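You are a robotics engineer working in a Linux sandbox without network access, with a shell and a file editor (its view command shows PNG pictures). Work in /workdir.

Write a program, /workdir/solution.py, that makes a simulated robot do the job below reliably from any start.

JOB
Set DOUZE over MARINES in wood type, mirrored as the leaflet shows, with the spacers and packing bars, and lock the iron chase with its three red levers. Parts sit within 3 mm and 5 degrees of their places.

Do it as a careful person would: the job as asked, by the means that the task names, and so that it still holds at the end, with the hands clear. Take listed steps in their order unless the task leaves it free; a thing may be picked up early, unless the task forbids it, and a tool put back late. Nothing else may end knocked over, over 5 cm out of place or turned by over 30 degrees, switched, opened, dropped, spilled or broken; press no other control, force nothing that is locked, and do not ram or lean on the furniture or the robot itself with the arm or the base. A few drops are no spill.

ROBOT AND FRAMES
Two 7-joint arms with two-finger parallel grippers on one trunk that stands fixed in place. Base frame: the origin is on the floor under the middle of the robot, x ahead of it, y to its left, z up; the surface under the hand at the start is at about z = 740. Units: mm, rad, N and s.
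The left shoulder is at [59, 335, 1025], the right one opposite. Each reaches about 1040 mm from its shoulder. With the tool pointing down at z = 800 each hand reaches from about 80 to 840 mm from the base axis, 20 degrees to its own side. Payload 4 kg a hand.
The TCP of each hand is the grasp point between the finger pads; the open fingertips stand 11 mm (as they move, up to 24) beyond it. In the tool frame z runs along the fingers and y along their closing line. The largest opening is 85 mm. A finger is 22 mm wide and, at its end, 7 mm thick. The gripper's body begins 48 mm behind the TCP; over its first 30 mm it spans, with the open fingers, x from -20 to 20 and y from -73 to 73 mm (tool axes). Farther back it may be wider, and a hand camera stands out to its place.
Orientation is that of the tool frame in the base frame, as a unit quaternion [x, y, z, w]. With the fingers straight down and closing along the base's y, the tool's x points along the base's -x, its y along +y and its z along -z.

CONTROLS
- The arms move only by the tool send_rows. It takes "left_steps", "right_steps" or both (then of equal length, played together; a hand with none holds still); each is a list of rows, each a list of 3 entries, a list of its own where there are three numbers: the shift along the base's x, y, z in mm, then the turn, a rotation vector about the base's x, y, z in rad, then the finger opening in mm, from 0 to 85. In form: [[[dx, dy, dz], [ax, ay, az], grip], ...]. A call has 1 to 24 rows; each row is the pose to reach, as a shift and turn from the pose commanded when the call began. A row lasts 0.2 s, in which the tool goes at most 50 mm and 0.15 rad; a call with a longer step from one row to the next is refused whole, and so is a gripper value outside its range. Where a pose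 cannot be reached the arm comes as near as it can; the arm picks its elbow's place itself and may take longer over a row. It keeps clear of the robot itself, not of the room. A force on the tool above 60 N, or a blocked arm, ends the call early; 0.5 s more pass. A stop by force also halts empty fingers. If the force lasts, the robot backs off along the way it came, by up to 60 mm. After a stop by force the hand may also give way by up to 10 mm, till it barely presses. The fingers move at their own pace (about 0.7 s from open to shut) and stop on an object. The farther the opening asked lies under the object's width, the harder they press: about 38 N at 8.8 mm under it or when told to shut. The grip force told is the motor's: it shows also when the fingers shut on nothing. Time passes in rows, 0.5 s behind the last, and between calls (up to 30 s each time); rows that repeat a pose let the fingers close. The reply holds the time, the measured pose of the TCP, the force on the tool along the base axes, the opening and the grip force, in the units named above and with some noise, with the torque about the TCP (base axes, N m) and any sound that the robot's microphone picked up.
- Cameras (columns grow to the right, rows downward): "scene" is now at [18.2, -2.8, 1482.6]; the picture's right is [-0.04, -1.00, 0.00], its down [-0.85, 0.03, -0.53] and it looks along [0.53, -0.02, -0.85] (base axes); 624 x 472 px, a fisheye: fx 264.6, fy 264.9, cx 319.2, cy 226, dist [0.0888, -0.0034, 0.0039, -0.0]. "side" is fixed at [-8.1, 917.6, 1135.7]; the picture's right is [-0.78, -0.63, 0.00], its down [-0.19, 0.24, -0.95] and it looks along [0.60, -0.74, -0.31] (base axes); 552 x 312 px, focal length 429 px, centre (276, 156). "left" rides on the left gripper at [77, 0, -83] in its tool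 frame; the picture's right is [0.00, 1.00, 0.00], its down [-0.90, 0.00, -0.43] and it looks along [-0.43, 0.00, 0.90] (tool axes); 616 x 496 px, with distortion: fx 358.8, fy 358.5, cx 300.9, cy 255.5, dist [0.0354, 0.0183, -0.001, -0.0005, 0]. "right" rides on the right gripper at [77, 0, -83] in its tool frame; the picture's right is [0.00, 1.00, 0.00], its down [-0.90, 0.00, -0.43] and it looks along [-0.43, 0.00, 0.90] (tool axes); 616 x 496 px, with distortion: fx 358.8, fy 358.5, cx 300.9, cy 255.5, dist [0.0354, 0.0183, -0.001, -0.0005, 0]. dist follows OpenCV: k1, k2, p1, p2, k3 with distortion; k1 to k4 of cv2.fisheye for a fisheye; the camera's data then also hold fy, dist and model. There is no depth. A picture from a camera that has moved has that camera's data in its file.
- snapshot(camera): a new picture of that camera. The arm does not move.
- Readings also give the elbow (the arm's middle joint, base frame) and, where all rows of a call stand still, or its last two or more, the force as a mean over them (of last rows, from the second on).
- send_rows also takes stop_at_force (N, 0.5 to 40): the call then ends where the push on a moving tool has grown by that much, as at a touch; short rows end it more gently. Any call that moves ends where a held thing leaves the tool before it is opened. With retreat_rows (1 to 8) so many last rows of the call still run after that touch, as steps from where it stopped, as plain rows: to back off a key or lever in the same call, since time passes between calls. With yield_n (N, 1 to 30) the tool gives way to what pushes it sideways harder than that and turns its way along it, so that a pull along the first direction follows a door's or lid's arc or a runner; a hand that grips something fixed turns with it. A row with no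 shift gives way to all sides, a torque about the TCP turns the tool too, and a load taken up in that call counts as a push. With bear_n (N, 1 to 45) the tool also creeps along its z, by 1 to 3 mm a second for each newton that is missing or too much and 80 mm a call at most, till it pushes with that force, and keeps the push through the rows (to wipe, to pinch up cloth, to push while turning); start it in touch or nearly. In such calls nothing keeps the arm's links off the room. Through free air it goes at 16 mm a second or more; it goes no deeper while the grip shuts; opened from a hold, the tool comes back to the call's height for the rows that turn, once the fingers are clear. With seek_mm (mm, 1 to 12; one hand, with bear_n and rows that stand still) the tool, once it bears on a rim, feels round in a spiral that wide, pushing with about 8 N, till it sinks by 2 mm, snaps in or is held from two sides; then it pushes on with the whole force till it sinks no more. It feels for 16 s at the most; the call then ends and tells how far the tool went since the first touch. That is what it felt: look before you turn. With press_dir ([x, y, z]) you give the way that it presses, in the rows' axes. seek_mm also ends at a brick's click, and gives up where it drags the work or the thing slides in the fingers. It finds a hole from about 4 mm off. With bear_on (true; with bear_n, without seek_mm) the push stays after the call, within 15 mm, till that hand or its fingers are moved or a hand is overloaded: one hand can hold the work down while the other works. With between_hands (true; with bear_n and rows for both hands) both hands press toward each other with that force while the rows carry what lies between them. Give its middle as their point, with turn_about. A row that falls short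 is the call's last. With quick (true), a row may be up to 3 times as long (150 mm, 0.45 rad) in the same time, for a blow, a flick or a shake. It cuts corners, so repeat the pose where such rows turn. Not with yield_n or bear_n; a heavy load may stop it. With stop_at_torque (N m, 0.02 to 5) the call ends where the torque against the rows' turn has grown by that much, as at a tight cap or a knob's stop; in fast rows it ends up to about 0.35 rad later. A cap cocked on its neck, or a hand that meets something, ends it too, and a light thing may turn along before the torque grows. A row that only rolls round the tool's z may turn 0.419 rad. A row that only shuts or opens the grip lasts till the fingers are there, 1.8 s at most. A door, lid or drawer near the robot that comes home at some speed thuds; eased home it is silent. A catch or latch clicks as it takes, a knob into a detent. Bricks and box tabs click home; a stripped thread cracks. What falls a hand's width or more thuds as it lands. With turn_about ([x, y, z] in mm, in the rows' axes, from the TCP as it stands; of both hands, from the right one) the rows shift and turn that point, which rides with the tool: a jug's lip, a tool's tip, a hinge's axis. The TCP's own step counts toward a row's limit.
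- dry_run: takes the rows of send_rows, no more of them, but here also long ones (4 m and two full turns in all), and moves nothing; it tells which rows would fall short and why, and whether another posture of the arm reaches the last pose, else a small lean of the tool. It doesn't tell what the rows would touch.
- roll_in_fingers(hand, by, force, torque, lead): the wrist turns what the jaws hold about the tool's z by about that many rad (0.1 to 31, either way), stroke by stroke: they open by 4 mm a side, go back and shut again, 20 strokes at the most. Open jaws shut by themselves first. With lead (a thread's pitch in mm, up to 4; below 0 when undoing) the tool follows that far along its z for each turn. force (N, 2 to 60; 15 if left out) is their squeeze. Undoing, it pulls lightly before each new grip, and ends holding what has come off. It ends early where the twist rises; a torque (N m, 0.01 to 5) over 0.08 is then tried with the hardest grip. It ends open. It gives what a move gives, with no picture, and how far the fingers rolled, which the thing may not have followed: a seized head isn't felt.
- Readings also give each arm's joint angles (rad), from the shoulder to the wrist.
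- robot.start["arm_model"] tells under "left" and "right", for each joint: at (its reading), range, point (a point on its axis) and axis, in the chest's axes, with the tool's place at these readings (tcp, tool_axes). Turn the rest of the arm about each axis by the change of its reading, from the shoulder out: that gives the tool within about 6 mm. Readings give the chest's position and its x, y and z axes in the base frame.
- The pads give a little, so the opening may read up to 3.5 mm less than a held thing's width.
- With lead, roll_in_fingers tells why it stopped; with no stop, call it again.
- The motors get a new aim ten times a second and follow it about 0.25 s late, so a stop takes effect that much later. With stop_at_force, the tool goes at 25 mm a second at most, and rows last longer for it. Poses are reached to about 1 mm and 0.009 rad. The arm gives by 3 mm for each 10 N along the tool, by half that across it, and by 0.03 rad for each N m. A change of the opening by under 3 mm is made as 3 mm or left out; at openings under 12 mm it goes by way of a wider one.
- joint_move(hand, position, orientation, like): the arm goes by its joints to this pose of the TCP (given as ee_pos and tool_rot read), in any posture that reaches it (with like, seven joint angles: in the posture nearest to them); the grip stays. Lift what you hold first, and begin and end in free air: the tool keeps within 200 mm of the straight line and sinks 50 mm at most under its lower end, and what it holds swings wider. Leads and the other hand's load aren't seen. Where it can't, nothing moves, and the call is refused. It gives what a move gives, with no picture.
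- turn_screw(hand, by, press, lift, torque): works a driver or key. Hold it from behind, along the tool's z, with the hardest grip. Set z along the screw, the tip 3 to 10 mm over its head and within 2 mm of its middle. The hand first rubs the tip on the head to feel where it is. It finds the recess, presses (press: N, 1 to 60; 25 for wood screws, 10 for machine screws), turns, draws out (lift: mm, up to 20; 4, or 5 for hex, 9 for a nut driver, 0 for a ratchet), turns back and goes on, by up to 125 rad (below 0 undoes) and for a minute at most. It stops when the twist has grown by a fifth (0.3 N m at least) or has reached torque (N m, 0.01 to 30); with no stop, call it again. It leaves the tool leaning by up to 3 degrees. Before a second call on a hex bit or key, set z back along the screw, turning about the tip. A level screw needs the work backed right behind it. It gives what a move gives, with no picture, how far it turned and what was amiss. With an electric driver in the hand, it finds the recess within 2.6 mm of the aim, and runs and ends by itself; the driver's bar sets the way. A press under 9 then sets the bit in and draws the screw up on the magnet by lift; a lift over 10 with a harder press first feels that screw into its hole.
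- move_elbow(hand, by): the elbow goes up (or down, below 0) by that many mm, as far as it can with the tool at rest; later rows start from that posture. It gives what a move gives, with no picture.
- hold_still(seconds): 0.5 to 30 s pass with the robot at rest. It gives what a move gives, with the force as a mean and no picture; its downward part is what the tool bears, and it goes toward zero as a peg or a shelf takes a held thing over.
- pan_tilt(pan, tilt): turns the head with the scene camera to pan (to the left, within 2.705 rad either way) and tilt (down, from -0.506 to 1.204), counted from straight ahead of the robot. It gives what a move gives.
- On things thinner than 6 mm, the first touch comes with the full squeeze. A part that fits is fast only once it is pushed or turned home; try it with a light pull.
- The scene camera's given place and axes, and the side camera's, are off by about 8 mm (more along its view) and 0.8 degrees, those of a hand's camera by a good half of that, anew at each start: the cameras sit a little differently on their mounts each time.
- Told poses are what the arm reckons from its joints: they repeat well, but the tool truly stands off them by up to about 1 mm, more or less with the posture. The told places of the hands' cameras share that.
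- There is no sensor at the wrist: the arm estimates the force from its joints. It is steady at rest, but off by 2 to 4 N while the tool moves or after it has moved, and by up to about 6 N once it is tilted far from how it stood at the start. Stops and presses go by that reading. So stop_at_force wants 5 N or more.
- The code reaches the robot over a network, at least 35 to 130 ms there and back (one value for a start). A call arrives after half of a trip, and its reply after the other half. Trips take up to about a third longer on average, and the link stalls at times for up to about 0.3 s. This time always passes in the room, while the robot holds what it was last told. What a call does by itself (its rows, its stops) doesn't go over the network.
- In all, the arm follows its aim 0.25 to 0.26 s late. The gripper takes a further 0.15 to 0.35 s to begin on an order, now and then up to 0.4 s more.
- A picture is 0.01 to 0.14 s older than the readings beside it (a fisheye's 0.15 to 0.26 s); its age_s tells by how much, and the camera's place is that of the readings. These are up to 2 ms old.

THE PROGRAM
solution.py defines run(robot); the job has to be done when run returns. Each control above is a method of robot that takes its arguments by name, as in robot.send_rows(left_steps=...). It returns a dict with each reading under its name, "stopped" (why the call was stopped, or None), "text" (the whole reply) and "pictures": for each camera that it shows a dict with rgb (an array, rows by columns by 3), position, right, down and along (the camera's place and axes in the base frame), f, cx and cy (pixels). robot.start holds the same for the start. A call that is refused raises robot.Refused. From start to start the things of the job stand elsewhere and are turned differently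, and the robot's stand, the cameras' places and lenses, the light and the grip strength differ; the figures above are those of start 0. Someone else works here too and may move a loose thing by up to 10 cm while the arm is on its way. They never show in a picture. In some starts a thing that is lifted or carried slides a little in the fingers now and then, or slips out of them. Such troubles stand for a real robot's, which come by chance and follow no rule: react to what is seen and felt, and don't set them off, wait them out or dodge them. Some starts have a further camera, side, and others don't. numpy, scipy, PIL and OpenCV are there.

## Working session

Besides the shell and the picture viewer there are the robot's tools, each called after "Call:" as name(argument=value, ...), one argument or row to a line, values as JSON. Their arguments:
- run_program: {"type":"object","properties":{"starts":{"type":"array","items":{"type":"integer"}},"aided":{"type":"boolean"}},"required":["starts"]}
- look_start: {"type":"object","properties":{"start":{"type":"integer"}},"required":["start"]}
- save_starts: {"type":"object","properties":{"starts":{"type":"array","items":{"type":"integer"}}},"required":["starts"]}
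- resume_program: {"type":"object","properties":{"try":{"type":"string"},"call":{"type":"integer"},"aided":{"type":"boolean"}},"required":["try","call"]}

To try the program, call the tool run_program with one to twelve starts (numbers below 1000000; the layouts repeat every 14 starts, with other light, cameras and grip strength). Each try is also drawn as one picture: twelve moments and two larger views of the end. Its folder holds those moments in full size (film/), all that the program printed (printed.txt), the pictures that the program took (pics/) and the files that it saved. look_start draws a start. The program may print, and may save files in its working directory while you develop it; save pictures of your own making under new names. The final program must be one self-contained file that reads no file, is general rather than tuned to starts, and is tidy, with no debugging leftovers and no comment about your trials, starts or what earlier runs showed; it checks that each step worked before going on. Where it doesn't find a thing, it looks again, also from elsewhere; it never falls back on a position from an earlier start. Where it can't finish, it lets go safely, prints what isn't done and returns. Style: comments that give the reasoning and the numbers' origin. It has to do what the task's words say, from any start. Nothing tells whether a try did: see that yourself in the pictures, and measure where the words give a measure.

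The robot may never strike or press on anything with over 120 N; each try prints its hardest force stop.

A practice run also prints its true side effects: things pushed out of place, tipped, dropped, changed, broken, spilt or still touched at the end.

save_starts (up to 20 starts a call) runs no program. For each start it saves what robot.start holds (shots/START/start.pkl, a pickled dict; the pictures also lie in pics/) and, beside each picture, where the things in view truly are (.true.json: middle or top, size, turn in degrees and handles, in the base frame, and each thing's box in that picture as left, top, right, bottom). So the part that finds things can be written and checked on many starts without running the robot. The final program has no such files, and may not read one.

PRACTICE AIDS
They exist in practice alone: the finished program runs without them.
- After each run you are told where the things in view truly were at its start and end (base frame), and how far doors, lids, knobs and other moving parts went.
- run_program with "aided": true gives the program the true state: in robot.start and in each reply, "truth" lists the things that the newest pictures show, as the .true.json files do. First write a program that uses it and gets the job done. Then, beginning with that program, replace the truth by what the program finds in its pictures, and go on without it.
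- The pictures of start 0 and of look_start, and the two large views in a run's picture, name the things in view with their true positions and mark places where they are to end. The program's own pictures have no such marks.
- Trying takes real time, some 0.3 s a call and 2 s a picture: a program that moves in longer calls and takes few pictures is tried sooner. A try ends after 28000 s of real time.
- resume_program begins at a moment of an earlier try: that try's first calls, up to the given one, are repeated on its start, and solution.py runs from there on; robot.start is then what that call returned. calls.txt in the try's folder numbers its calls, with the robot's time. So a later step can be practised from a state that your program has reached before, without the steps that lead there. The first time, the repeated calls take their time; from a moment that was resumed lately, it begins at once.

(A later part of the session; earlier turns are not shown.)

View /workdir/v/a.png

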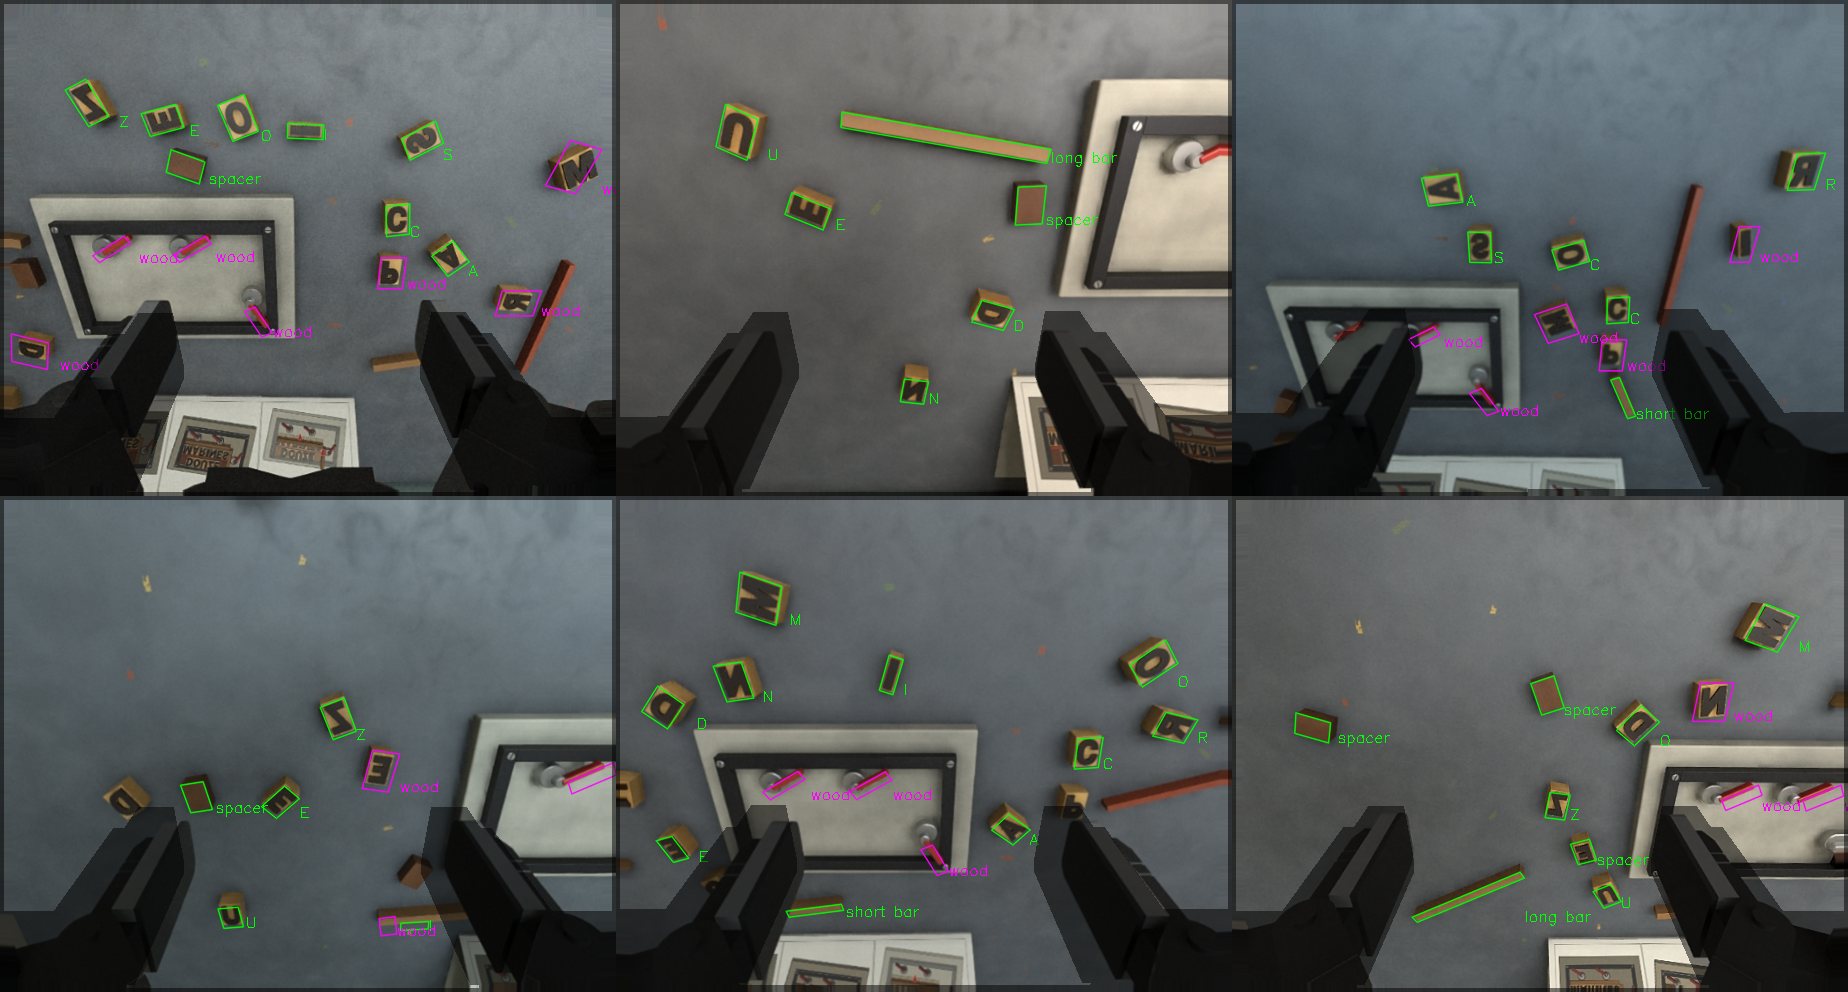

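```bash
cd /workdir && ls && cat src/a_head.py && cat src/c_geom.py
```

```text
ba0.py
ba1.npy
ba1.py
ba2.py
build.sh
col.py
dev.py
gl0.py
gl1.py
gl2.py
glyphs.pkl
mini.py
mont.py
pics
poly0.pkl
prof.py
runs
shots
solution.py
src
start0
t_find.py
v
wrglyph.py
"""Set DOUZE over MARINES in wood type and lock the chase.

The hand cameras are calibrated on the chase. Each part is found by matching its
drawn outline to the pictures, carried into the chase, set down a finger's
thickness short of its place and pushed home with the shut fingertips. Then the
three cam levers are swung to their stops.

Units are mm and rad. A pose is a 4 x 4 matrix. The chase's own frame has its
origin on the stone in the far right inner corner, u running left along the far
rail and v toward the robot. These are the directions "along the line" and "down
the page" of the print, so in (u, v) the mirrored forme reads like ordinary text.
"""
import functools
import itertools
from dataclasses import dataclass

import cv2
import numpy as np
from scipy.ndimage import map_coordinates
from scipy.optimize import least_squares
from scipy.spatial.transform import Rotation

# ------------------------------------------------------------------ the things

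# Sizes of the chase, triangulated from hand camera pictures.
INNER = (227.5, 128.8)                  # clear space between the rails, along u and v
RAIL_WIDTH, RAIL_HEIGHT = 14.0, 12.0
STONE = (-35.4, 263.3, -30.4, 168.5)    # u from, u to, v from, v to
STONE_HEIGHT = 20.0
TABLE_Z = 740.0                         # as the task gives it; a touch refines it

# Each lever's pivot (u, v) and its direction when open. The leaflet shows them
# locked a third of a turn further anticlockwise. The side one comes first: the
# lines must close up lengthwise before the other two pinch them.
LEVERS = (((207.0, 40.0), np.radians(-60)), ((44.5, 109.0), np.radians(30)),
          ((133.5, 109.0), np.radians(30)))
LEVER_SWING = np.radians(120)
LEVER_LENGTH, LEVER_WIDTH, LEVER_TOP = 39.5, 6.0, 23.0
CAM_RADIUS, CAM_THROW, CAM_HEIGHT = 12.5, 4.5, 12.5

# The leaflet is a board that leans back behind the chase.
LEAFLET_WIDTH, LEAFLET_SLOPE, LEAFLET_LEAN = 420.0, 300.0, np.radians(30)

# Sizes along u, v and up. C and P lie on the table too and must be left alone.
LETTER_WIDTHS = dict(A=29, C=26, D=28, E=22, I=14, M=34, N=28, O=28, P=26, R=27, S=24,
                     U=26, Z=24)
SIZES = {letter: (width, 36, 23) for letter, width in LETTER_WIDTHS.items()}
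SIZES.update({"spacer": (25, 36, 17), "strip": (178, 8, 17), "long bar": (178, 12, 17),
              "short bar": (12, 79, 17)})
RELIEF = 3.0                            # the inked face stands this high on its block


# -------------------------------------------------------------------- geometry

def shift(x=0.0, y=0.0, z=0.0):
    pose = np.eye(4)
    pose[:3, 3] = x, y, z
    return pose


def turn(x=0.0, y=0.0, z=0.0):
    """The pose for a rotation vector."""
    pose = np.eye(4)
    pose[:3, :3] = cv2.Rodrigues(np.array([x, y, z], float))[0]
    return pose


def inverse(pose):
    return np.linalg.inv(pose)


def apply(pose, points):
    return np.asarray(points, float) @ pose[:3, :3].T + pose[:3, 3]


def rotation_vector(pose):
    return Rotation.from_matrix(pose[:3, :3]).as_rotvec()


def yaw_of(pose):
    return np.arctan2(pose[1, 0], pose[0, 0])


def wrap(angle):
    return (angle + np.pi) % (2 * np.pi) - np.pi


def about(point, motion):
    """The motion, carried out about a point instead of the origin."""
    return shift(*point) @ motion @ shift(*-np.asarray(point))


CORNERS = np.array(list(itertools.product((-0.5, 0.5), repeat=3)))


@dataclass(eq=False)
class Box:
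    """A loose part or an obstacle; its pose is that of its middle."""
    kind: str
    pose: np.ndarray
    size: tuple
    rounding: float = 0.0       # radius of the upright edges
    seen_from: float = np.inf   # distance of the camera that gave the pose

    @property
    def centre(self):
        return self.pose[:3, 3]

    @property
    def height(self):
        return np.abs(self.pose[2, :3]) @ self.size

    @property
    def upright(self):
        """Letters must lie face up; the plain parts are alike either way up."""
        return (self.pose[2, 2] if self.kind in GLYPHS else abs(self.pose[2, 2])) > 0.9

    def at(self, pose):
        return Box(self.kind, pose, self.size, self.rounding, self.seen_from)

    def corners(self):
        return apply(self.pose, CORNERS * self.size)

    def surface(self, spacing=4.0):
        """Points all over the faces."""
        return apply(self.pose, box_points(tuple(self.size), spacing))

    def distance(self, points):
        """Signed distance of each point from the surface."""
        beyond = np.abs((points - self.centre) @ self.pose[:3, :3]) - np.divide(self.size, 2)
        flat = beyond[:, :2] + self.rounding
        aside = (np.linalg.norm(np.maximum(flat, 0), axis=1) + np.minimum(flat.max(1), 0)
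                 - self.rounding)
        above = beyond[:, 2]
        return (np.hypot(np.maximum(aside, 0), np.maximum(above, 0))
                + np.minimum(np.maximum(aside, above), 0))


@functools.lru_cache(maxsize=None)
def box_points(size, spacing):
    axes = [np.linspace(-s / 2, s / 2, int(np.ceil(s / spacing)) + 1) for s in size]
    grid = np.stack(np.meshgrid(*axes), -1).reshape(-1, 3)
    return grid[np.isclose(np.abs(grid), np.divide(size, 2)).any(1)]


def span(kind, frame, xs, ys, zs, rounding=0.0):
    """The box between given limits along a frame's axes."""
    limits = np.array([xs, ys, zs], float)
    return Box(kind, frame @ shift(*limits.mean(1)), tuple(np.ptp(limits, axis=1)), rounding)


def part_at(kind, pose):
    return Box(kind, pose, SIZES[kind])


def clearance(points, obstacles):
    """The least distance from any point to any obstacle, up to 50 mm."""
    low, high = points.min(0), points.max(0)
    least = 50.0
    for box in obstacles:
        reach = np.abs(box.pose[:3, :3]) @ box.size / 2
        if np.maximum(box.centre - reach - high, low - box.centre - reach).max() < least:
            least = min(least, box.distance(points).min())
    return least


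# --------------------------------------------------------------------- the hand

PAD_WIDTH, PAD_THICKNESS = 22.0, 7.0
FINGER_THICKNESS = 13.0     # with the link behind the pad, from 6 mm above the tip on
OPEN, SHUT = 85.0, 0.0
DOWN = turn(y=np.pi)        # fingers straight down, closing along y


def tip_reach(gap):
    """How far the fingertips stand beyond the TCP. They swing on 57 mm links, from
    11 mm when open to the 24.4 mm that a touch on the table gives when shut."""
    return np.sqrt(57.15 ** 2 - (gap / 2 - 4.9) ** 2) - 32.5


@functools.lru_cache(maxsize=None)
def finger_boxes(gap):
    """Pads, links and knuckles in the tool frame, as the other hand's camera shows them."""
    tip, inner, here = tip_reach(gap), gap / 2, np.eye(4)
    boxes = []
    for side in (-1, 1):
        for kind, half, across, along in (
                ("pad", PAD_WIDTH / 2, (inner, inner + PAD_THICKNESS), (tip - 38, tip)),
                ("link", 7.5, (inner + PAD_THICKNESS, inner + FINGER_THICKNESS),
                 (tip - 44, tip - 6)),
                ("knuckle", 15, (inner, inner + 33), (tip - 62, tip - 42)),
                ("crank", 20, (0, 62 + gap / 8), (-78, min(tip - 60, -48)))):
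            boxes.append(span(kind, here, (-half, half), np.multiply(side, across), along))
    return boxes


@functools.lru_cache(maxsize=None)
def hand_points(gap):
    """Points on the whole hand up to the wrist joint, in the tool frame."""
    here = np.eye(4)
    body = (span("camera", here, (-56, 102), (-24, 24), (-125, -78)),
            span("flange", here, (-45, 90), (-45, 45), (-185, -125)),
            span("wrist", here, (-50, 50), (-50, 50), (-360, -185)))
    fine = [box.surface(3.0 if box.kind in ("pad", "link") else 9.0) for box in finger_boxes(gap)]
    return np.vstack(fine + [box.surface(16.0) for box in body])
```

```bash
cd /workdir && cat src/d_vision.py && cat src/b_glyphs.py | head -60
```

```text
# --------------------------------------------------------------------- pictures

class View:
    """A picture with its lens distortion taken out, and where it was taken from."""

    def __init__(self, picture, tint=None, mount=np.eye(4), tool=None, gap=OPEN):
        fx, cx, cy = picture["f"], picture["cx"], picture["cy"]
        lens = np.array([[fx, 0, cx], [0, picture.get("fy", fx), cy], [0, 0, 1]])
        dist = np.array(picture.get("dist", np.zeros(5)), float)
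        size = picture["rgb"].shape[1::-1]
        if picture.get("model") == "fisheye":
            # Straightened, the middle of a fisheye picture takes a larger canvas.
            size = (2 * size[0], 2 * size[1])
            self.lens = np.array([[1.5 * fx, 0, 2 * cx], [0, 1.5 * fx, 2 * cy], [0, 0, 1]])
            maps = cv2.fisheye.initUndistortRectifyMap(lens, dist, np.eye(3), self.lens, size,
                                                       cv2.CV_32FC1)
        else:
            self.lens = lens
            maps = cv2.initUndistortRectifyMap(lens, dist, None, lens, size, cv2.CV_32FC1)
        self.rgb = cv2.remap(np.asarray(picture["rgb"], np.float32), *maps, cv2.INTER_LINEAR,
                             borderMode=cv2.BORDER_REPLICATE)
        self.told = shift(*picture["position"])
        axes = np.stack([picture["right"], picture["down"], picture["along"]], 1)
        self.told[:3, :3] = Rotation.from_matrix(axes).as_matrix()
        self.pose = self.told @ mount

        self.free = np.zeros(size[::-1], np.uint8)      # not hidden by the hand's own fingers
        self.free[4:-4, 4:-4] = 1
        if tool is not None:
            fingers = [box.at(tool @ box.pose) for box in finger_boxes(round(gap))]
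            self.free &= 1 - self.outline(fingers, grow=6)

        # Red over blue, as a logarithm, does not change with shade. Counted from the
        # table's own (tint), stone and ink give up to 0.2 and wood 0.45 to 0.8.
        logs = np.log(cv2.GaussianBlur(self.rgb, (0, 0), 0.6) + 6)
        ratios = logs[..., :1] - logs[..., [2, 1]]
        self.tint = np.percentile(ratios[self.free > 0], 30, axis=0) if tint is None else tint
        self.warmth, self.redness = np.moveaxis(ratios - self.tint, -1, 0).astype(np.float32)
        self.wood = np.clip((self.warmth - 0.22) / 0.36, 0, 1)
        self.light = logs.mean(2)

    @property
    def eye(self):
        return self.pose[:3, 3]

    def project(self, points):
        seen = (np.asarray(points, float) - self.eye) @ self.pose[:3, :3]
        depth = np.maximum(seen[..., 2:], 5.0)
        return seen[..., :2] / depth * self.lens.diagonal()[:2] + self.lens[:2, 2]

    def pixels_per_mm(self, point):
        return self.lens[0, 0] / max((point - self.eye) @ self.pose[:3, 2], 5.0)

    def sample(self, image, points):
        pixels = self.project(points)
        return map_coordinates(image, [pixels[..., 1], pixels[..., 0]], order=1, output=float)

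    def shows(self, points):
        return self.sample(self.free, points) > 0.99

    def outline(self, boxes, grow=0):
        """A mask of the boxes' silhouettes, grown by some pixels."""
        mask = np.zeros_like(self.free)
        for box in boxes:
            hull = cv2.convexHull(np.round(self.project(box.corners())).astype(np.int32))
            cv2.fillConvexPoly(mask, hull, 1)
        return cv2.dilate(mask, np.ones((2 * grow + 1,) * 2, np.uint8))

    def plan(self, image, corner, shape, step=1.0):
        """The image as a map of a level plane: from the corner (x, y, z) on, columns run
        along x and rows along y."""
        plane = np.array([[step, 0, corner[0]], [0, step, corner[1]], [0, 0, corner[2]]])
        plane[:, 2] -= self.eye
        seen = self.pose[:3, :3].T @ plane
        flat = cv2.warpPerspective(image, self.lens @ seen, shape,
                                   flags=cv2.INTER_LINEAR | cv2.WARP_INVERSE_MAP)
        ahead = (seen[2, 0] * np.arange(shape[0]) + seen[2, 1] * np.arange(shape[1])[:, None]
                 + seen[2, 2]) > 0
        return flat * ahead


def correlation(first, second, weight):
    total = weight.sum() + 1e-6
    first = first - (first * weight).sum() / total
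    second = second - (second * weight).sum() / total
    spread = np.sqrt((first ** 2 * weight).sum() * (second ** 2 * weight).sum())
    return float((first * second * weight).sum() / (spread + 1e-6))


class Window:
    """The piece of a view round one part, in which that part is drawn and compared."""

    def __init__(self, view, part, others=()):
        self.view, self.part = view, part
        self.scale = view.pixels_per_mm(part.centre)
        pixels = view.project(part.corners())
        limit = np.array(view.free.shape[::-1])
        self.low = np.clip(pixels.min(0) - 12 * self.scale, 0, limit - 8).astype(int)
        self.high = np.clip(pixels.max(0) + 12 * self.scale, self.low + 8, limit).astype(int)
        self.cut = np.s_[self.low[1]:self.high[1], self.low[0]:self.high[0]]
        self.fine = 4 if np.prod(self.high - self.low) < 40000 else 2

        # Where a neighbour shows, this part's edge does not. Only a taller
        # neighbour, though, can cover this part's top.
        top = part.centre[2] + part.height / 2
        taller = [box for box in others if box.centre[2] + box.height / 2 > top + 2]
        own_top = self.paint([self.face(part.pose)]) > 0.5
        hidden = (view.outline(others, grow=2)[self.cut] > 0) & ~own_top
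        hidden |= view.outline(taller, grow=2)[self.cut] > 0
        self.usable = (view.free[self.cut] * ~hidden).astype(np.float32)

    def paint(self, outlines):
        """The share of each pixel inside the outlines, by drawing them finer."""
        shape = self.high - self.low
        canvas = np.zeros(shape[::-1] * self.fine, np.uint8)
        corners = [((pixels - self.low + 0.5) * self.fine - 0.5) * 16 for pixels in outlines]
        cv2.fillPoly(canvas, [np.round(c).astype(np.int32) for c in corners], 255, shift=4)
        return cv2.resize(canvas, shape, interpolation=cv2.INTER_AREA).astype(np.float32) / 255

    def body(self):
        """The corners of the bare wood in the part's own frame."""
        corners = CORNERS * self.part.size
        corners[1::2, 2] -= RELIEF * (self.part.kind in GLYPHS)
        return corners

    def face(self, pose):
        return self.view.project(apply(pose, self.body()[[1, 3, 7, 5]]))

    def silhouette(self, pose):
        pixels = self.view.project(apply(pose, self.body())).astype(np.float32)
        return self.paint([cv2.convexHull(pixels)[:, 0]])

    def ink(self, pose):
        """The raised letter; its flanks are dark too, so it is drawn at two heights."""
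        if self.part.kind not in GLYPHS or (self.view.eye - pose[:3, 3]) @ pose[:3, 2] < 12:
            return 0
        top = self.part.size[2] / 2
        layers = [self.paint([self.view.project(apply(pose, np.c_[o, np.full(len(o), z)]))
                              for o in GLYPHS[self.part.kind]]) for z in (top, top - RELIEF + 0.5)]
        return np.maximum(*layers)

    def wood(self, pose):
        return np.clip(self.silhouette(pose) - self.ink(pose), 0, 1)

    def near(self, pose, margin):
        """Weights: the usable pixels on the part and within a margin (mm) of it."""
        outside = (self.silhouette(pose) < 0.5).astype(np.uint8)
        away = cv2.distanceTransform(outside, cv2.DIST_L2, 3)
        return self.usable * (away < margin * self.scale + 1)

    def fit(self, pose, motion, freedoms, blurs=(3.0, 1.5, 0.6)):
        """Move the drawn part onto the seen one, by Gauss-Newton from coarse to fine.

        motion(pose, amounts) gives the moved pose; a unit of each amount should be
        about a millimetre. What the picture does not tell stays as it was."""
        for blur in blurs:
            weight = self.near(pose, 3 + 1.5 * blur)
            used = weight > 0
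            if used.sum() < 50:
                break
            sigma = max(blur * self.scale, 0.8)

            def soft(image):
                return cv2.GaussianBlur(image * weight, (0, 0), sigma)[used]
            seen, level = soft(self.view.wood[self.cut]), soft(np.float32(1))
            for _ in range(4):
                drawn = soft(self.wood(pose))
                slopes = [(soft(self.wood(motion(pose, 0.5 * unit))) - drawn) / 0.5
                          for unit in np.eye(freedoms)]
                terms = np.stack(slopes + [drawn, level], 1).astype(float)
                damping = np.diag([0.02 * self.scale ** 2] * freedoms + [1e-6, 1e-6])
                solved = np.linalg.solve(terms.T @ terms + damping, terms.T @ seen)
                amounts = np.clip(solved[:freedoms] / max(solved[freedoms], 0.3), -3, 3)
                pose = motion(pose, amounts)
                if np.abs(amounts).max() < 0.1 * blur:
                    break
        return pose

    def likeness(self, pose):
        """How well wood and background agree with the drawn part: 1 at best."""
        weight = self.near(pose, 5)
        drawn = cv2.GaussianBlur(self.wood(pose), (0, 0), 1.0)
        return correlation(self.view.wood[self.cut], drawn, weight)

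    def legibility(self, pose):
        """How well the face's light and dark agree with the letter. Brightness is
        sharper than colour; the hand's broad shadow is filtered out of it."""
        weight = self.usable * (self.paint([self.face(pose)]) > 0.99)

        def detail(image):
            def mean(values):
                return cv2.GaussianBlur(values, (0, 0), 5 * self.scale)
            return image - mean(image * weight) / (mean(weight) + 1e-6)
        drawn = cv2.GaussianBlur(self.wood(pose), (0, 0), 0.9)
        return correlation(detail(self.view.rgb[self.cut][..., 0]), detail(drawn), weight)

    def share_shown(self):
        points = self.part.surface(6.0)
        return self.view.shows(points[points[:, 2] > self.part.centre[2]]).mean()


def slide(pose, amounts):
    """The three freedoms of a part that lies flat."""
    return shift(amounts[0], amounts[1]) @ about(pose[:3, 3], turn(z=amounts[2] / 30)) @ pose


def lying(kind, x, y, floor, yaw, attitude=np.eye(4)):
    part = part_at(kind, turn(z=yaw) @ attitude)
    return part.at(shift(x, y, floor + part.height / 2) @ part.pose)


def match(view, part, others=(), blurs=(3.0, 1.5, 0.6)):
    """The part, slid to where the view shows it, and a score from 0 to 1."""
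    window = Window(view, part, others)
    found = part.at(window.fit(part.pose, slide, 3, blurs))
    found.seen_from = np.linalg.norm(view.eye - found.centre)
    window = Window(view, found, others)
    if window.share_shown() < (0.45 if max(part.size) > 100 else 0.85):
        return found, 0.0
    score = window.likeness(found.pose)
    if part.kind in GLYPHS and part.upright:
        score = (score + 2 * window.legibility(found.pose)) / 3
    return found, score


PATCH = 25      # half the side of a letter's template, mm: the widest block's half diagonal


@functools.lru_cache(maxsize=None)
def letter_bank():
    """Every letter's face at every 10 degrees, at 1 px a mm, with the block's mask."""
    names, faces, masks = [], [], []
    for letter, yaw in itertools.product(GLYPHS, np.radians(np.arange(0, 360, 10))):
        def drawn(outlines):
            canvas = np.zeros((8 * PATCH,) * 2, np.uint8)
            corners = [(o @ turn(z=yaw)[:2, :2].T + PATCH + 0.5) * 4 for o in outlines]
            cv2.fillPoly(canvas, [c.astype(np.int32) for c in corners], 255)
            return cv2.resize(canvas, (2 * PATCH,) * 2, interpolation=cv2.INTER_AREA) / 255
        mask = drawn([(CORNERS * SIZES[letter])[[0, 2, 6, 4], :2]])
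        face = 1 - cv2.GaussianBlur(drawn(GLYPHS[letter]), (0, 0), 1.0)
        face = (face - (face * mask).sum() / mask.sum()) * mask
        names.append((letter, yaw))
        faces.append(face.ravel() / np.linalg.norm(face))
        masks.append(mask.ravel())
    return names, np.float32(faces).T, np.float32(masks).T


def read_letter(view, x, y, floor, others=()):
    """The letter that lies face up within 8 mm of a spot, and its score."""
    names, faces, masks = letter_bank()
    corner = np.array([x - PATCH - 8, y - PATCH - 8, floor + SIZES["E"][2] - 1])
    glow = view.plan(view.wood * view.rgb[..., 0], corner, (2 * PATCH + 16,) * 2)
    patches = np.lib.stride_tricks.sliding_window_view(cv2.GaussianBlur(glow, (0, 0), 1.0),
                                                       (2 * PATCH,) * 2)[::2, ::2]
    rows = patches.reshape(-1, 4 * PATCH ** 2)
    spread = rows ** 2 @ masks - (rows @ masks) ** 2 / masks.sum(0)
    scores = rows @ faces / np.sqrt(np.maximum(spread, 0) + 100)
    best, tried = (None, 0.0), []
    for index in np.argsort(-scores.max(0)):
        letter, yaw = names[index]
        if len(tried) == 4 or scores[:, index].max() < max(0.4, scores.max() - 0.2):
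            break
        if any(name == letter and abs(wrap(yaw - other)) < 0.7 for name, other in tried):
            continue
        tried.append((letter, yaw))
        row, column = np.unravel_index(scores[:, index].argmax(), patches.shape[:2])
        guess = lying(letter, x - 8 + 2 * column, y - 8 + 2 * row, floor, yaw)
        best = max(best, match(view, guess, others, (1.5, 0.6)), key=lambda pair: pair[1])
    return best


def plain_guesses(view, centre, length, yaw, floor):
    """Spacers and bars that a patch of bare wood of this length could be."""
    # Red over green against red over blue: bars give 0.44, spacers 0.54, the strip 0.75.
    spot = centre + [[dx, dy, 0] for dx in (-2, 0, 2) for dy in (-2, 0, 2)]
    hue = view.sample(view.redness, spot).mean() / max(view.sample(view.warmth, spot).mean(), 0.1)
    if length > 130:
        kind, turns = "strip" if hue > 0.58 else "long bar", [0]
    elif length > 70:
        kind, turns = "short bar", [np.pi / 2]
    else:
        kind, turns = "spacer", np.arange(4) * np.pi / 4 if hue > 0.47 else []
    return [lying(kind, *centre[:2], floor, yaw + extra) for extra in turns]


GOOD_MATCH = 0.72


def find_parts(view, floor, known=(), centre=None, radius=450):
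    """What lies on a level floor in this view, apart from the known boxes.

    Returns the recognised parts, and the patches of wood that are none of them
    as boxes of kind "wood"."""
    centre = view.eye if centre is None else centre
    corner = np.array([centre[0] - radius, centre[1] - radius, floor + 21])
    shape = (2 * radius,) * 2
    found = []

    def unexplained(height):
        usable = view.free & (1 - view.outline([*known, *found], grow=3))
        return [view.plan(image, [*corner[:2], floor + height], shape)
                for image in (view.wood * usable, np.float32(usable))]

    # A letter shows as a dent of ink in a patch of wood.
    wood, usable = unexplained(21)
    closed = cv2.morphologyEx(wood, cv2.MORPH_CLOSE,
                              cv2.getStructuringElement(cv2.MORPH_ELLIPSE, (21, 21)))
    ink = cv2.GaussianBlur((closed - wood) * usable, (0, 0), 9)
    while ink.max() > 0.05:
        row, column = np.unravel_index(ink.argmax(), ink.shape)
        part, score = read_letter(view, corner[0] + column, corner[1] + row, floor, [*known, *found])
        if score > GOOD_MATCH and all(other.distance(part.centre[None]) > 4 for other in found):
            found.append(part)
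            cv2.circle(ink, np.int32(part.centre[:2] - corner[:2]), 25, 0, -1)
        cv2.circle(ink, (column, row), 13, 0, -1)

    wood, usable = unexplained(10)
    patches = cv2.morphologyEx(np.uint8(wood > 0.4), cv2.MORPH_OPEN, np.ones((5, 5), np.uint8))
    edge = cv2.dilate(np.uint8(view.plan(np.float32(view.free), [*corner[:2], floor + 10], shape)
                               < 0.5), np.ones((9, 9), np.uint8))
    strays = []
    for outline in cv2.findContours(patches, cv2.RETR_EXTERNAL, cv2.CHAIN_APPROX_NONE)[0]:
        middle, (length, width), degrees = cv2.minAreaRect(outline)
        if length < width:
            length, width, degrees = width, length, degrees + 90
        if not 250 < cv2.contourArea(outline) < 9000:       # less is a chip or an ink stain
            continue
        spot = np.array([*(corner[:2] + middle), floor + 10])
        whole = not edge[outline[:, 0, 1], outline[:, 0, 0]].any()
        guesses = plain_guesses(view, spot, length, np.radians(degrees), floor) if whole else []
        part, score = max((match(view, guess, [*known, *found]) for guess in guesses),
                          key=lambda pair: pair[1], default=(None, 0.0))
        if score > 0.85:
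            found.append(part)
        elif whole:
            strays.append(Box("wood", shift(*spot[:2], floor + 12) @ turn(z=np.radians(degrees)),
                              (length, width, 24), seen_from=np.linalg.norm(view.eye - spot)))
    return found, strays

# The letters' faces, traced from close pictures: u, v pairs in tenths of a mm from
# the block's middle. A bar sets off the outline of a counter.
FACES = {
    "A": "-45,-156 45,-156 124,156 47,156 36,112 -36,112 -47,156 -124,156 | 0,-63 25,40 -25,40",
    "C": "22,-156 70,-134 90,-106 110,-42 112,0 108,52 88,110 66,134 40,150 -26,154 -70,134 "
         "-92,108 -104,74 -110,30 -46,26 -30,66 -10,80 16,78 28,62 38,36 40,-20 34,-54 18,-76 "
         "0,-78 -34,-58 -50,-30 -104,-30 -110,-34 -108,-68 -90,-114 -58,-146 -26,-156",
    "D": "54,-146 76,-128 94,-104 112,-58 118,-8 114,52 98,100 72,132 34,152 -2,156 -112,154 "
         "-120,124 -116,-154 20,-156 | -4,-80 -30,-78 -36,-72 -38,48 -30,66 -8,66 24,48 36,24 "
         "34,-40 24,-64",
    "E": "-93,-156 93,-156 93,-80 -22,-80 -22,-39 77,-39 77,35 -22,35 -22,80 93,80 93,156 "
         "-93,156",
    "I": "-50,-156 50,-156 50,156 -50,156",
    "M": "-154,-156 -38,-156 0,20 38,-156 154,-156 154,156 75,156 75,-48 34,156 -34,156 "
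         "-75,-48 -75,156 -154,156",
    "N": "-121,-156 -50,-156 45,-20 45,-156 121,-156 121,156 50,156 -45,20 -45,156 -121,156",
    "O": "34,-152 68,-140 92,-116 110,-84 122,-32 122,38 108,88 78,130 58,144 26,154 -26,156 "
         "-66,142 -90,120 -108,90 -122,24 -116,-68 -100,-102 -70,-136 -46,-148 -12,-156 | "
         "6,-82 -16,-80 -34,-66 -42,-52 -46,14 -32,56 -22,70 -6,78 26,70 42,48 46,24 44,-44 "
         "24,-76",
    "P": "66,-146 94,-114 108,-70 108,-24 90,22 74,40 54,52 -26,60 -30,154 -106,154 -110,100 "
         "-106,42 -104,-152 26,-156 | 16,-78 0,-82 -28,-80 -26,-20 6,-18 18,-24 28,-58",
    "R": "68,-146 96,-116 108,-76 108,-46 100,-18 80,16 68,24 68,34 112,152 30,152 0,76 -12,64 "
         "-36,58 -40,152 -112,154 -114,-154 42,-156 | -36,-80 -42,-54 -40,-36 -34,-30 -18,-26 "
         "24,-34 32,-60 20,-78 -12,-84",
    "S": "24,-156 54,-144 82,-122 96,-94 98,-60 34,-52 28,-56 24,-74 4,-86 -14,-82 -22,-68 "
         "-14,-58 12,-46 36,-42 58,-30 84,-8 104,30 102,86 86,122 52,148 26,154 -30,152 "
         "-72,134 -84,120 -100,86 -102,52 -78,40 -48,38 -34,50 -30,70 -22,76 6,74 24,60 8,44 "
         "-48,28 -82,0 -98,-38 -96,-90 -80,-126 -56,-144 -20,-154",
    "U": "110,-156 112,76 94,112 62,142 18,156 -34,154 -74,134 -94,114 -110,68 -110,-154 "
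         "-40,-152 -38,42 -30,64 -18,76 0,80 24,72 38,46 40,0 34,-30 38,-70 32,-110 34,-140 "
         "46,-156",
    "Z": "-98,-156 98,-156 98,-125 0,80 98,80 98,156 -98,156 -98,125 0,-80 -98,-80",
}
GLYPHS = {letter: [np.array([pair.split(",") for pair in outline.split()], float) / 10
                   for outline in text.split("|")] for letter, text in FACES.items()}
```

View /workdir/start0/pics/000_scene.png

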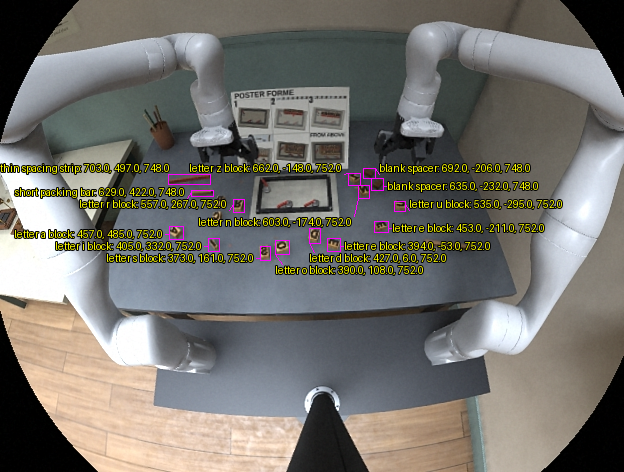

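```bash
cd /workdir && cat dev.py mini.py t_find.py; cat ba2.py; ls runs runs/002_start0/pics runs/004_start0/pics | head -150
```

```text
import numpy as np, json, cv2, glob, pickle
from PIL import Image
from scipy.spatial.transform import Rotation as Rot
from scipy.optimize import least_squares
from scipy.ndimage import map_coordinates, gaussian_filter
def load(f):
    d=json.load(open(f.replace('.png','.json')))
    for k in ('position','right','down','along','dist'):
        if k in d: d[k]=np.array(d[k],float)
    d['rgb']=np.array(Image.open(f).convert('RGB')); return d
class Cam:
    def __init__(s,P,delta=np.zeros(6)):
        s.P=P; s.R0=Rot.from_matrix(np.stack([P['right'],P['down'],P['along']],1)).as_matrix(); s.set(delta)
    def set(s,delta):
        s.R=s.R0@Rot.from_rotvec(delta[3:6]).as_matrix(); s.c=s.P['position']+s.R0@delta[:3]
    def proj(s,X):
        q=(np.asarray(X,float)-s.c)@s.R; P=s.P
        x=q[...,0]/q[...,2]; y=q[...,1]/q[...,2]; r2=x*x+y*y
        d=P.get('dist',np.zeros(5))
        if P.get('model')=='fisheye':
            r=np.sqrt(r2)+1e-12; t=np.arctan(r); k=t*(1+d[0]*t**2+d[1]*t**4+d[2]*t**6+d[3]*t**8)/r; a,b=x*k,y*k
        else:
            k=1+d[0]*r2+d[1]*r2**2+d[4]*r2**3
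            a=x*k+2*d[2]*x*y+d[3]*(r2+2*x*x); b=y*k+d[2]*(r2+2*y*y)+2*d[3]*x*y
        return np.stack([P['f']*a+P['cx'],P.get('fy',P['f'])*b+P['cy']],-1)
    def ray(s,uv):
        P=s.P; K=np.array([[P['f'],0,P['cx']],[0,P.get('fy',P['f']),P['cy']],[0,0,1]]); pt=np.array(uv,float).reshape(-1,1,2)
        q=(cv2.fisheye.undistortPoints(pt,K,P['dist']) if P.get('model')=='fisheye' else cv2.undistortPoints(pt,K,P.get('dist',np.zeros(5))))[:,0]
        return np.c_[q,np.ones(len(q))]@s.R.T
    def on(s,uv,z):
        r=s.ray(uv); return s.c+r*((z-s.c[2])/r[:,2])[:,None]
    def ortho(s,c,z,yaw,w,h,res,img=None):
        # picture right = local x, picture up = local y
        a,b=np.meshgrid((np.arange(int(w*res))+.5)/res-w/2,h/2-(np.arange(int(h*res))+.5)/res)
        co,si=np.cos(yaw),np.sin(yaw)
        uv=s.proj(np.stack([c[0]+co*a-si*b,c[1]+si*a+co*b,np.full_like(a,z)],-1)).astype('f4')
        return cv2.remap(s.P['rgb'] if img is None else img,uv[...,0],uv[...,1],cv2.INTER_CUBIC)
import numpy as np, json, pickle
from scipy.spatial.transform import Rotation as Rot
DOWN=Rot.from_quat([0,1,0,0])
def ori(yaw=0,pitch=0):
    return Rot.from_euler('z',yaw,degrees=True)*Rot.from_euler('y',-pitch,degrees=True)*DOWN
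class B:
    def __init__(s,robot):
        s.r=robot; s.last=robot.start
    def pose(s,h):
        return np.array(s.last[h+'_ee_pos']),Rot.from_quat(s.last[h+'_tool_rot'])
    def go(s,h,p,R,g=85,v=45,**kw):
        p=np.array(p,float)
        while True:
            p0,R0=s.pose(h)
            d=p-p0; w=(R*R0.inv()).as_rotvec()
            n=max(1,int(np.ceil(max(np.linalg.norm(d)/v,np.linalg.norm(w)/0.14))))
            m=min(n,24)
            rows=[[list(d*(i+1)/n),list(w*(i+1)/n),g] for i in range(m)]
            s.last=s.r.send_rows(**{h+'_steps':rows},**kw)
            if n<=24 or s.last['stopped']: break
        return s.last
    def cam(s,h,c,R):
        return s.go(h,np.array(c)-R.apply([77,0,-83]),R)
import sys,time; from dev import load,json,pickle,Image,Rot
from solution import *
def tool_of(d,h):
    T=shift(*d[h+'_ee_pos']); T[:3,:3]=Rot.from_quat(d[h+'_tool_rot']).as_matrix(); return T
def kind(t):
    n=t['name']; return n.split()[1].upper() if n.startswith('letter') else {'blank':'spacer','thin':'strip','short':'short bar','long':'long bar'}[n.split()[0]]
def truth(s):
    return [lying(kind(t),*t['centre'][:2],740,np.radians(t['yaw']+(90 if kind(t)=='short bar' else 180))) for t in json.load(open(f'shots/{s}/pics/000_scene.true.json'))['things']]
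def overlay(v,boxes,col=(0,255,0),im=None,k=1):
    im=cv2.resize(v.rgb.astype('u1'),None,fx=k,fy=k,interpolation=cv2.INTER_CUBIC) if im is None else im
    for b in boxes:
        p=(v.project(b.corners())+.5)*k-.5
        cv2.polylines(im,[np.int32(p[[1,3,7,5]]*16)],True,col,1,cv2.LINE_AA,4); cv2.putText(im,b.kind,np.int32(p.max(0)),0,.5,col)
    return im
if __name__=='__main__':
  n=ok=0; ims=[]
  for s in list(range(14))+[14,15,28,29]:
    d=pickle.load(open(f'shots/{s}/start.pkl','rb')); T=truth(s); msg=[]
    for h in ('left','right'):
        v=View(d['pictures'][h],tool=tool_of(d,h)); t0=time.time(); F,S=find_parts(v,740)
        for t in T:
            if v.shows(t.corners()).all() and np.linalg.norm(t.centre-v.eye)<480:
                n+=1; c=[f for f in F if np.linalg.norm(f.centre-t.centre)<16]
                if not c: msg.append(f'miss {t.kind}@{np.linalg.norm(t.centre-v.eye):.0f}'); continue
                f=c[0]; e=np.degrees(wrap(yaw_of(f.pose)-yaw_of(t.pose)))
                if t.kind in 'IO' or t.kind not in GLYPHS: e=(e+90)%180-90
                if f.kind!=t.kind or abs(e)>5: msg.append(f'{t.kind}->{f.kind} {e:.0f}')
                else: ok+=1
        msg+=[f'extra {f.kind}' for f in F if f.kind not in ('C','P','long bar') and min(np.linalg.norm(f.centre-t.centre) for t in T)>16]
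        if s in (4,8,9): ims.append(overlay(v,S,(255,0,255),overlay(v,F))//(2-v.free[...,None]))
    print(s,round(time.time()-t0,1),msg)
  print(ok,n); Image.fromarray(np.vstack([np.hstack(ims[:3]),np.hstack(ims[3:])])).save('v/a.png')
exec(open('ba1.py').read().split('p=p0')[0])
p=np.load('ba1.npy')
base=[dict(c.P) for h,c in cams]
def setall(p):
    for k,(h,c) in enumerate(cams):
        i=p[24+4*h:28+4*h]; B=base[k]
        c.P=dict(B,f=B['f']*(1+i[0]),fy=B['fy']*(1+i[0]),cx=B['cx']+i[1],cy=B['cy']+i[2],dist=B['dist']+np.array([i[3],0,0,0,0]))
        c.set(p[12+6*h:18+6*h]+p[32+6*k:38+6*k])
def res2(p,M,wi,wv,sep=False):
    E=edges(p); setall(p); r=[((c.proj(E[i,:3])-q)*n).sum(1)*np.where(E[i,10]==3,.3,1) for (h,c),(i,q,n) in zip(cams,M)]
    if sep: return r
    return np.concatenate(r+[p[24:32]*np.tile([100,1,1,100],2)*wi,p[32:]*np.tile([1,1,1,700,700,700],len(cams))*wv])
M=match(p,4)
import scipy.sparse
for wi,wv in ((100,30),(.01,30),(100,.3),(.01,.3)):
    q=np.r_[p,np.zeros(8+6*len(cams))]
    for it in range(6):
        r=res2(q,M,wi,wv); w=1/np.sqrt(1+(r/.4)**2); w[-8-6*len(cams):]=1
        J=np.stack([(res2(q+1e-5*e,M,wi,wv)-r)/1e-5 for e in np.eye(len(q))],1)
        q=q-np.linalg.lstsq(J*w[:,None],r*w,rcond=None)[0]
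    print(wi,wv,dict(zip(names,q[:12].round(2).tolist()))); np.set_printoptions(suppress=True,linewidth=200)
    print(q[12:24].reshape(2,6).round(4),q[24:32].round(4)); print([round(float(np.median(abs(r))),2) for r in res2(q,M,wi,wv,True)]); print(q[32:].reshape(-1,6).std(0).round(4))
print(q[32:].reshape(-1,6).round(4))
runs:
002_start0
004_start0
005_start0

runs/002_start0/pics:
000_left.json
000_left.png
000_right.json
000_right.png
000_scene.json
000_scene.png
000_side.json
000_side.png
003_left.json
003_left.png
006_left.json
006_left.png
008_left.json
008_left.png
010_left.json
010_left.png
013_left.json
013_left.png
015_left.json
015_left.png
017_left.json
017_left.png
021_left.json
021_left.png

runs/004_start0/pics:
000_left.json
000_left.png
000_right.json
000_right.png
000_scene.json
000_scene.png
000_side.json
000_side.png
004_left.json
004_left.png
008_left.json
008_left.png
011_left.json
011_left.png
015_left.json
015_left.png
018_left.json
018_left.png
022_left.json
022_left.png
025_left.json
025_left.png
029_left.json
029_left.png
032_left.json
032_left.png
036_left.json
036_left.png
040_left.json
040_left.png
043_left.json
043_left.png
047_left.json
047_left.png
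051_left.json
051_left.png
054_left.json
054_left.png
058_left.json
058_left.png
062_left.json
062_left.png
065_left.json
065_left.png
069_left.json
069_left.png
073_left.json
073_left.png
076_left.json
076_left.png
080_left.json
080_left.png
084_left.json
084_left.png
087_left.json
087_left.png
091_left.json
091_left.png
095_left.json
095_left.png
098_left.json
098_left.png
102_left.json
102_left.png
105_left.json
105_left.png
109_left.json
109_left.png
112_left.json
112_left.png
116_left.json
116_left.png
121_right.json
121_right.png
124_right.json
124_right.png
128_right.json
128_right.png
131_right.json
131_right.png
134_right.json
134_right.png
138_right.json
138_right.png
141_right.json
141_right.png
144_right.json
144_right.png
148_right.json
148_right.png
151_right.json
151_right.png
155_right.json
155_right.png
158_right.json
158_right.png
161_right.json
161_right.png
165_right.json
165_right.png
168_right.json
168_right.png
172_right.json
172_right.png
175_right.json
175_right.png
178_right.json
178_right.png
182_right.json
182_right.png
185_right.json
185_right.png
188_right.json
188_right.png
192_right.json
192_right.png
195_right.json
195_right.png
```

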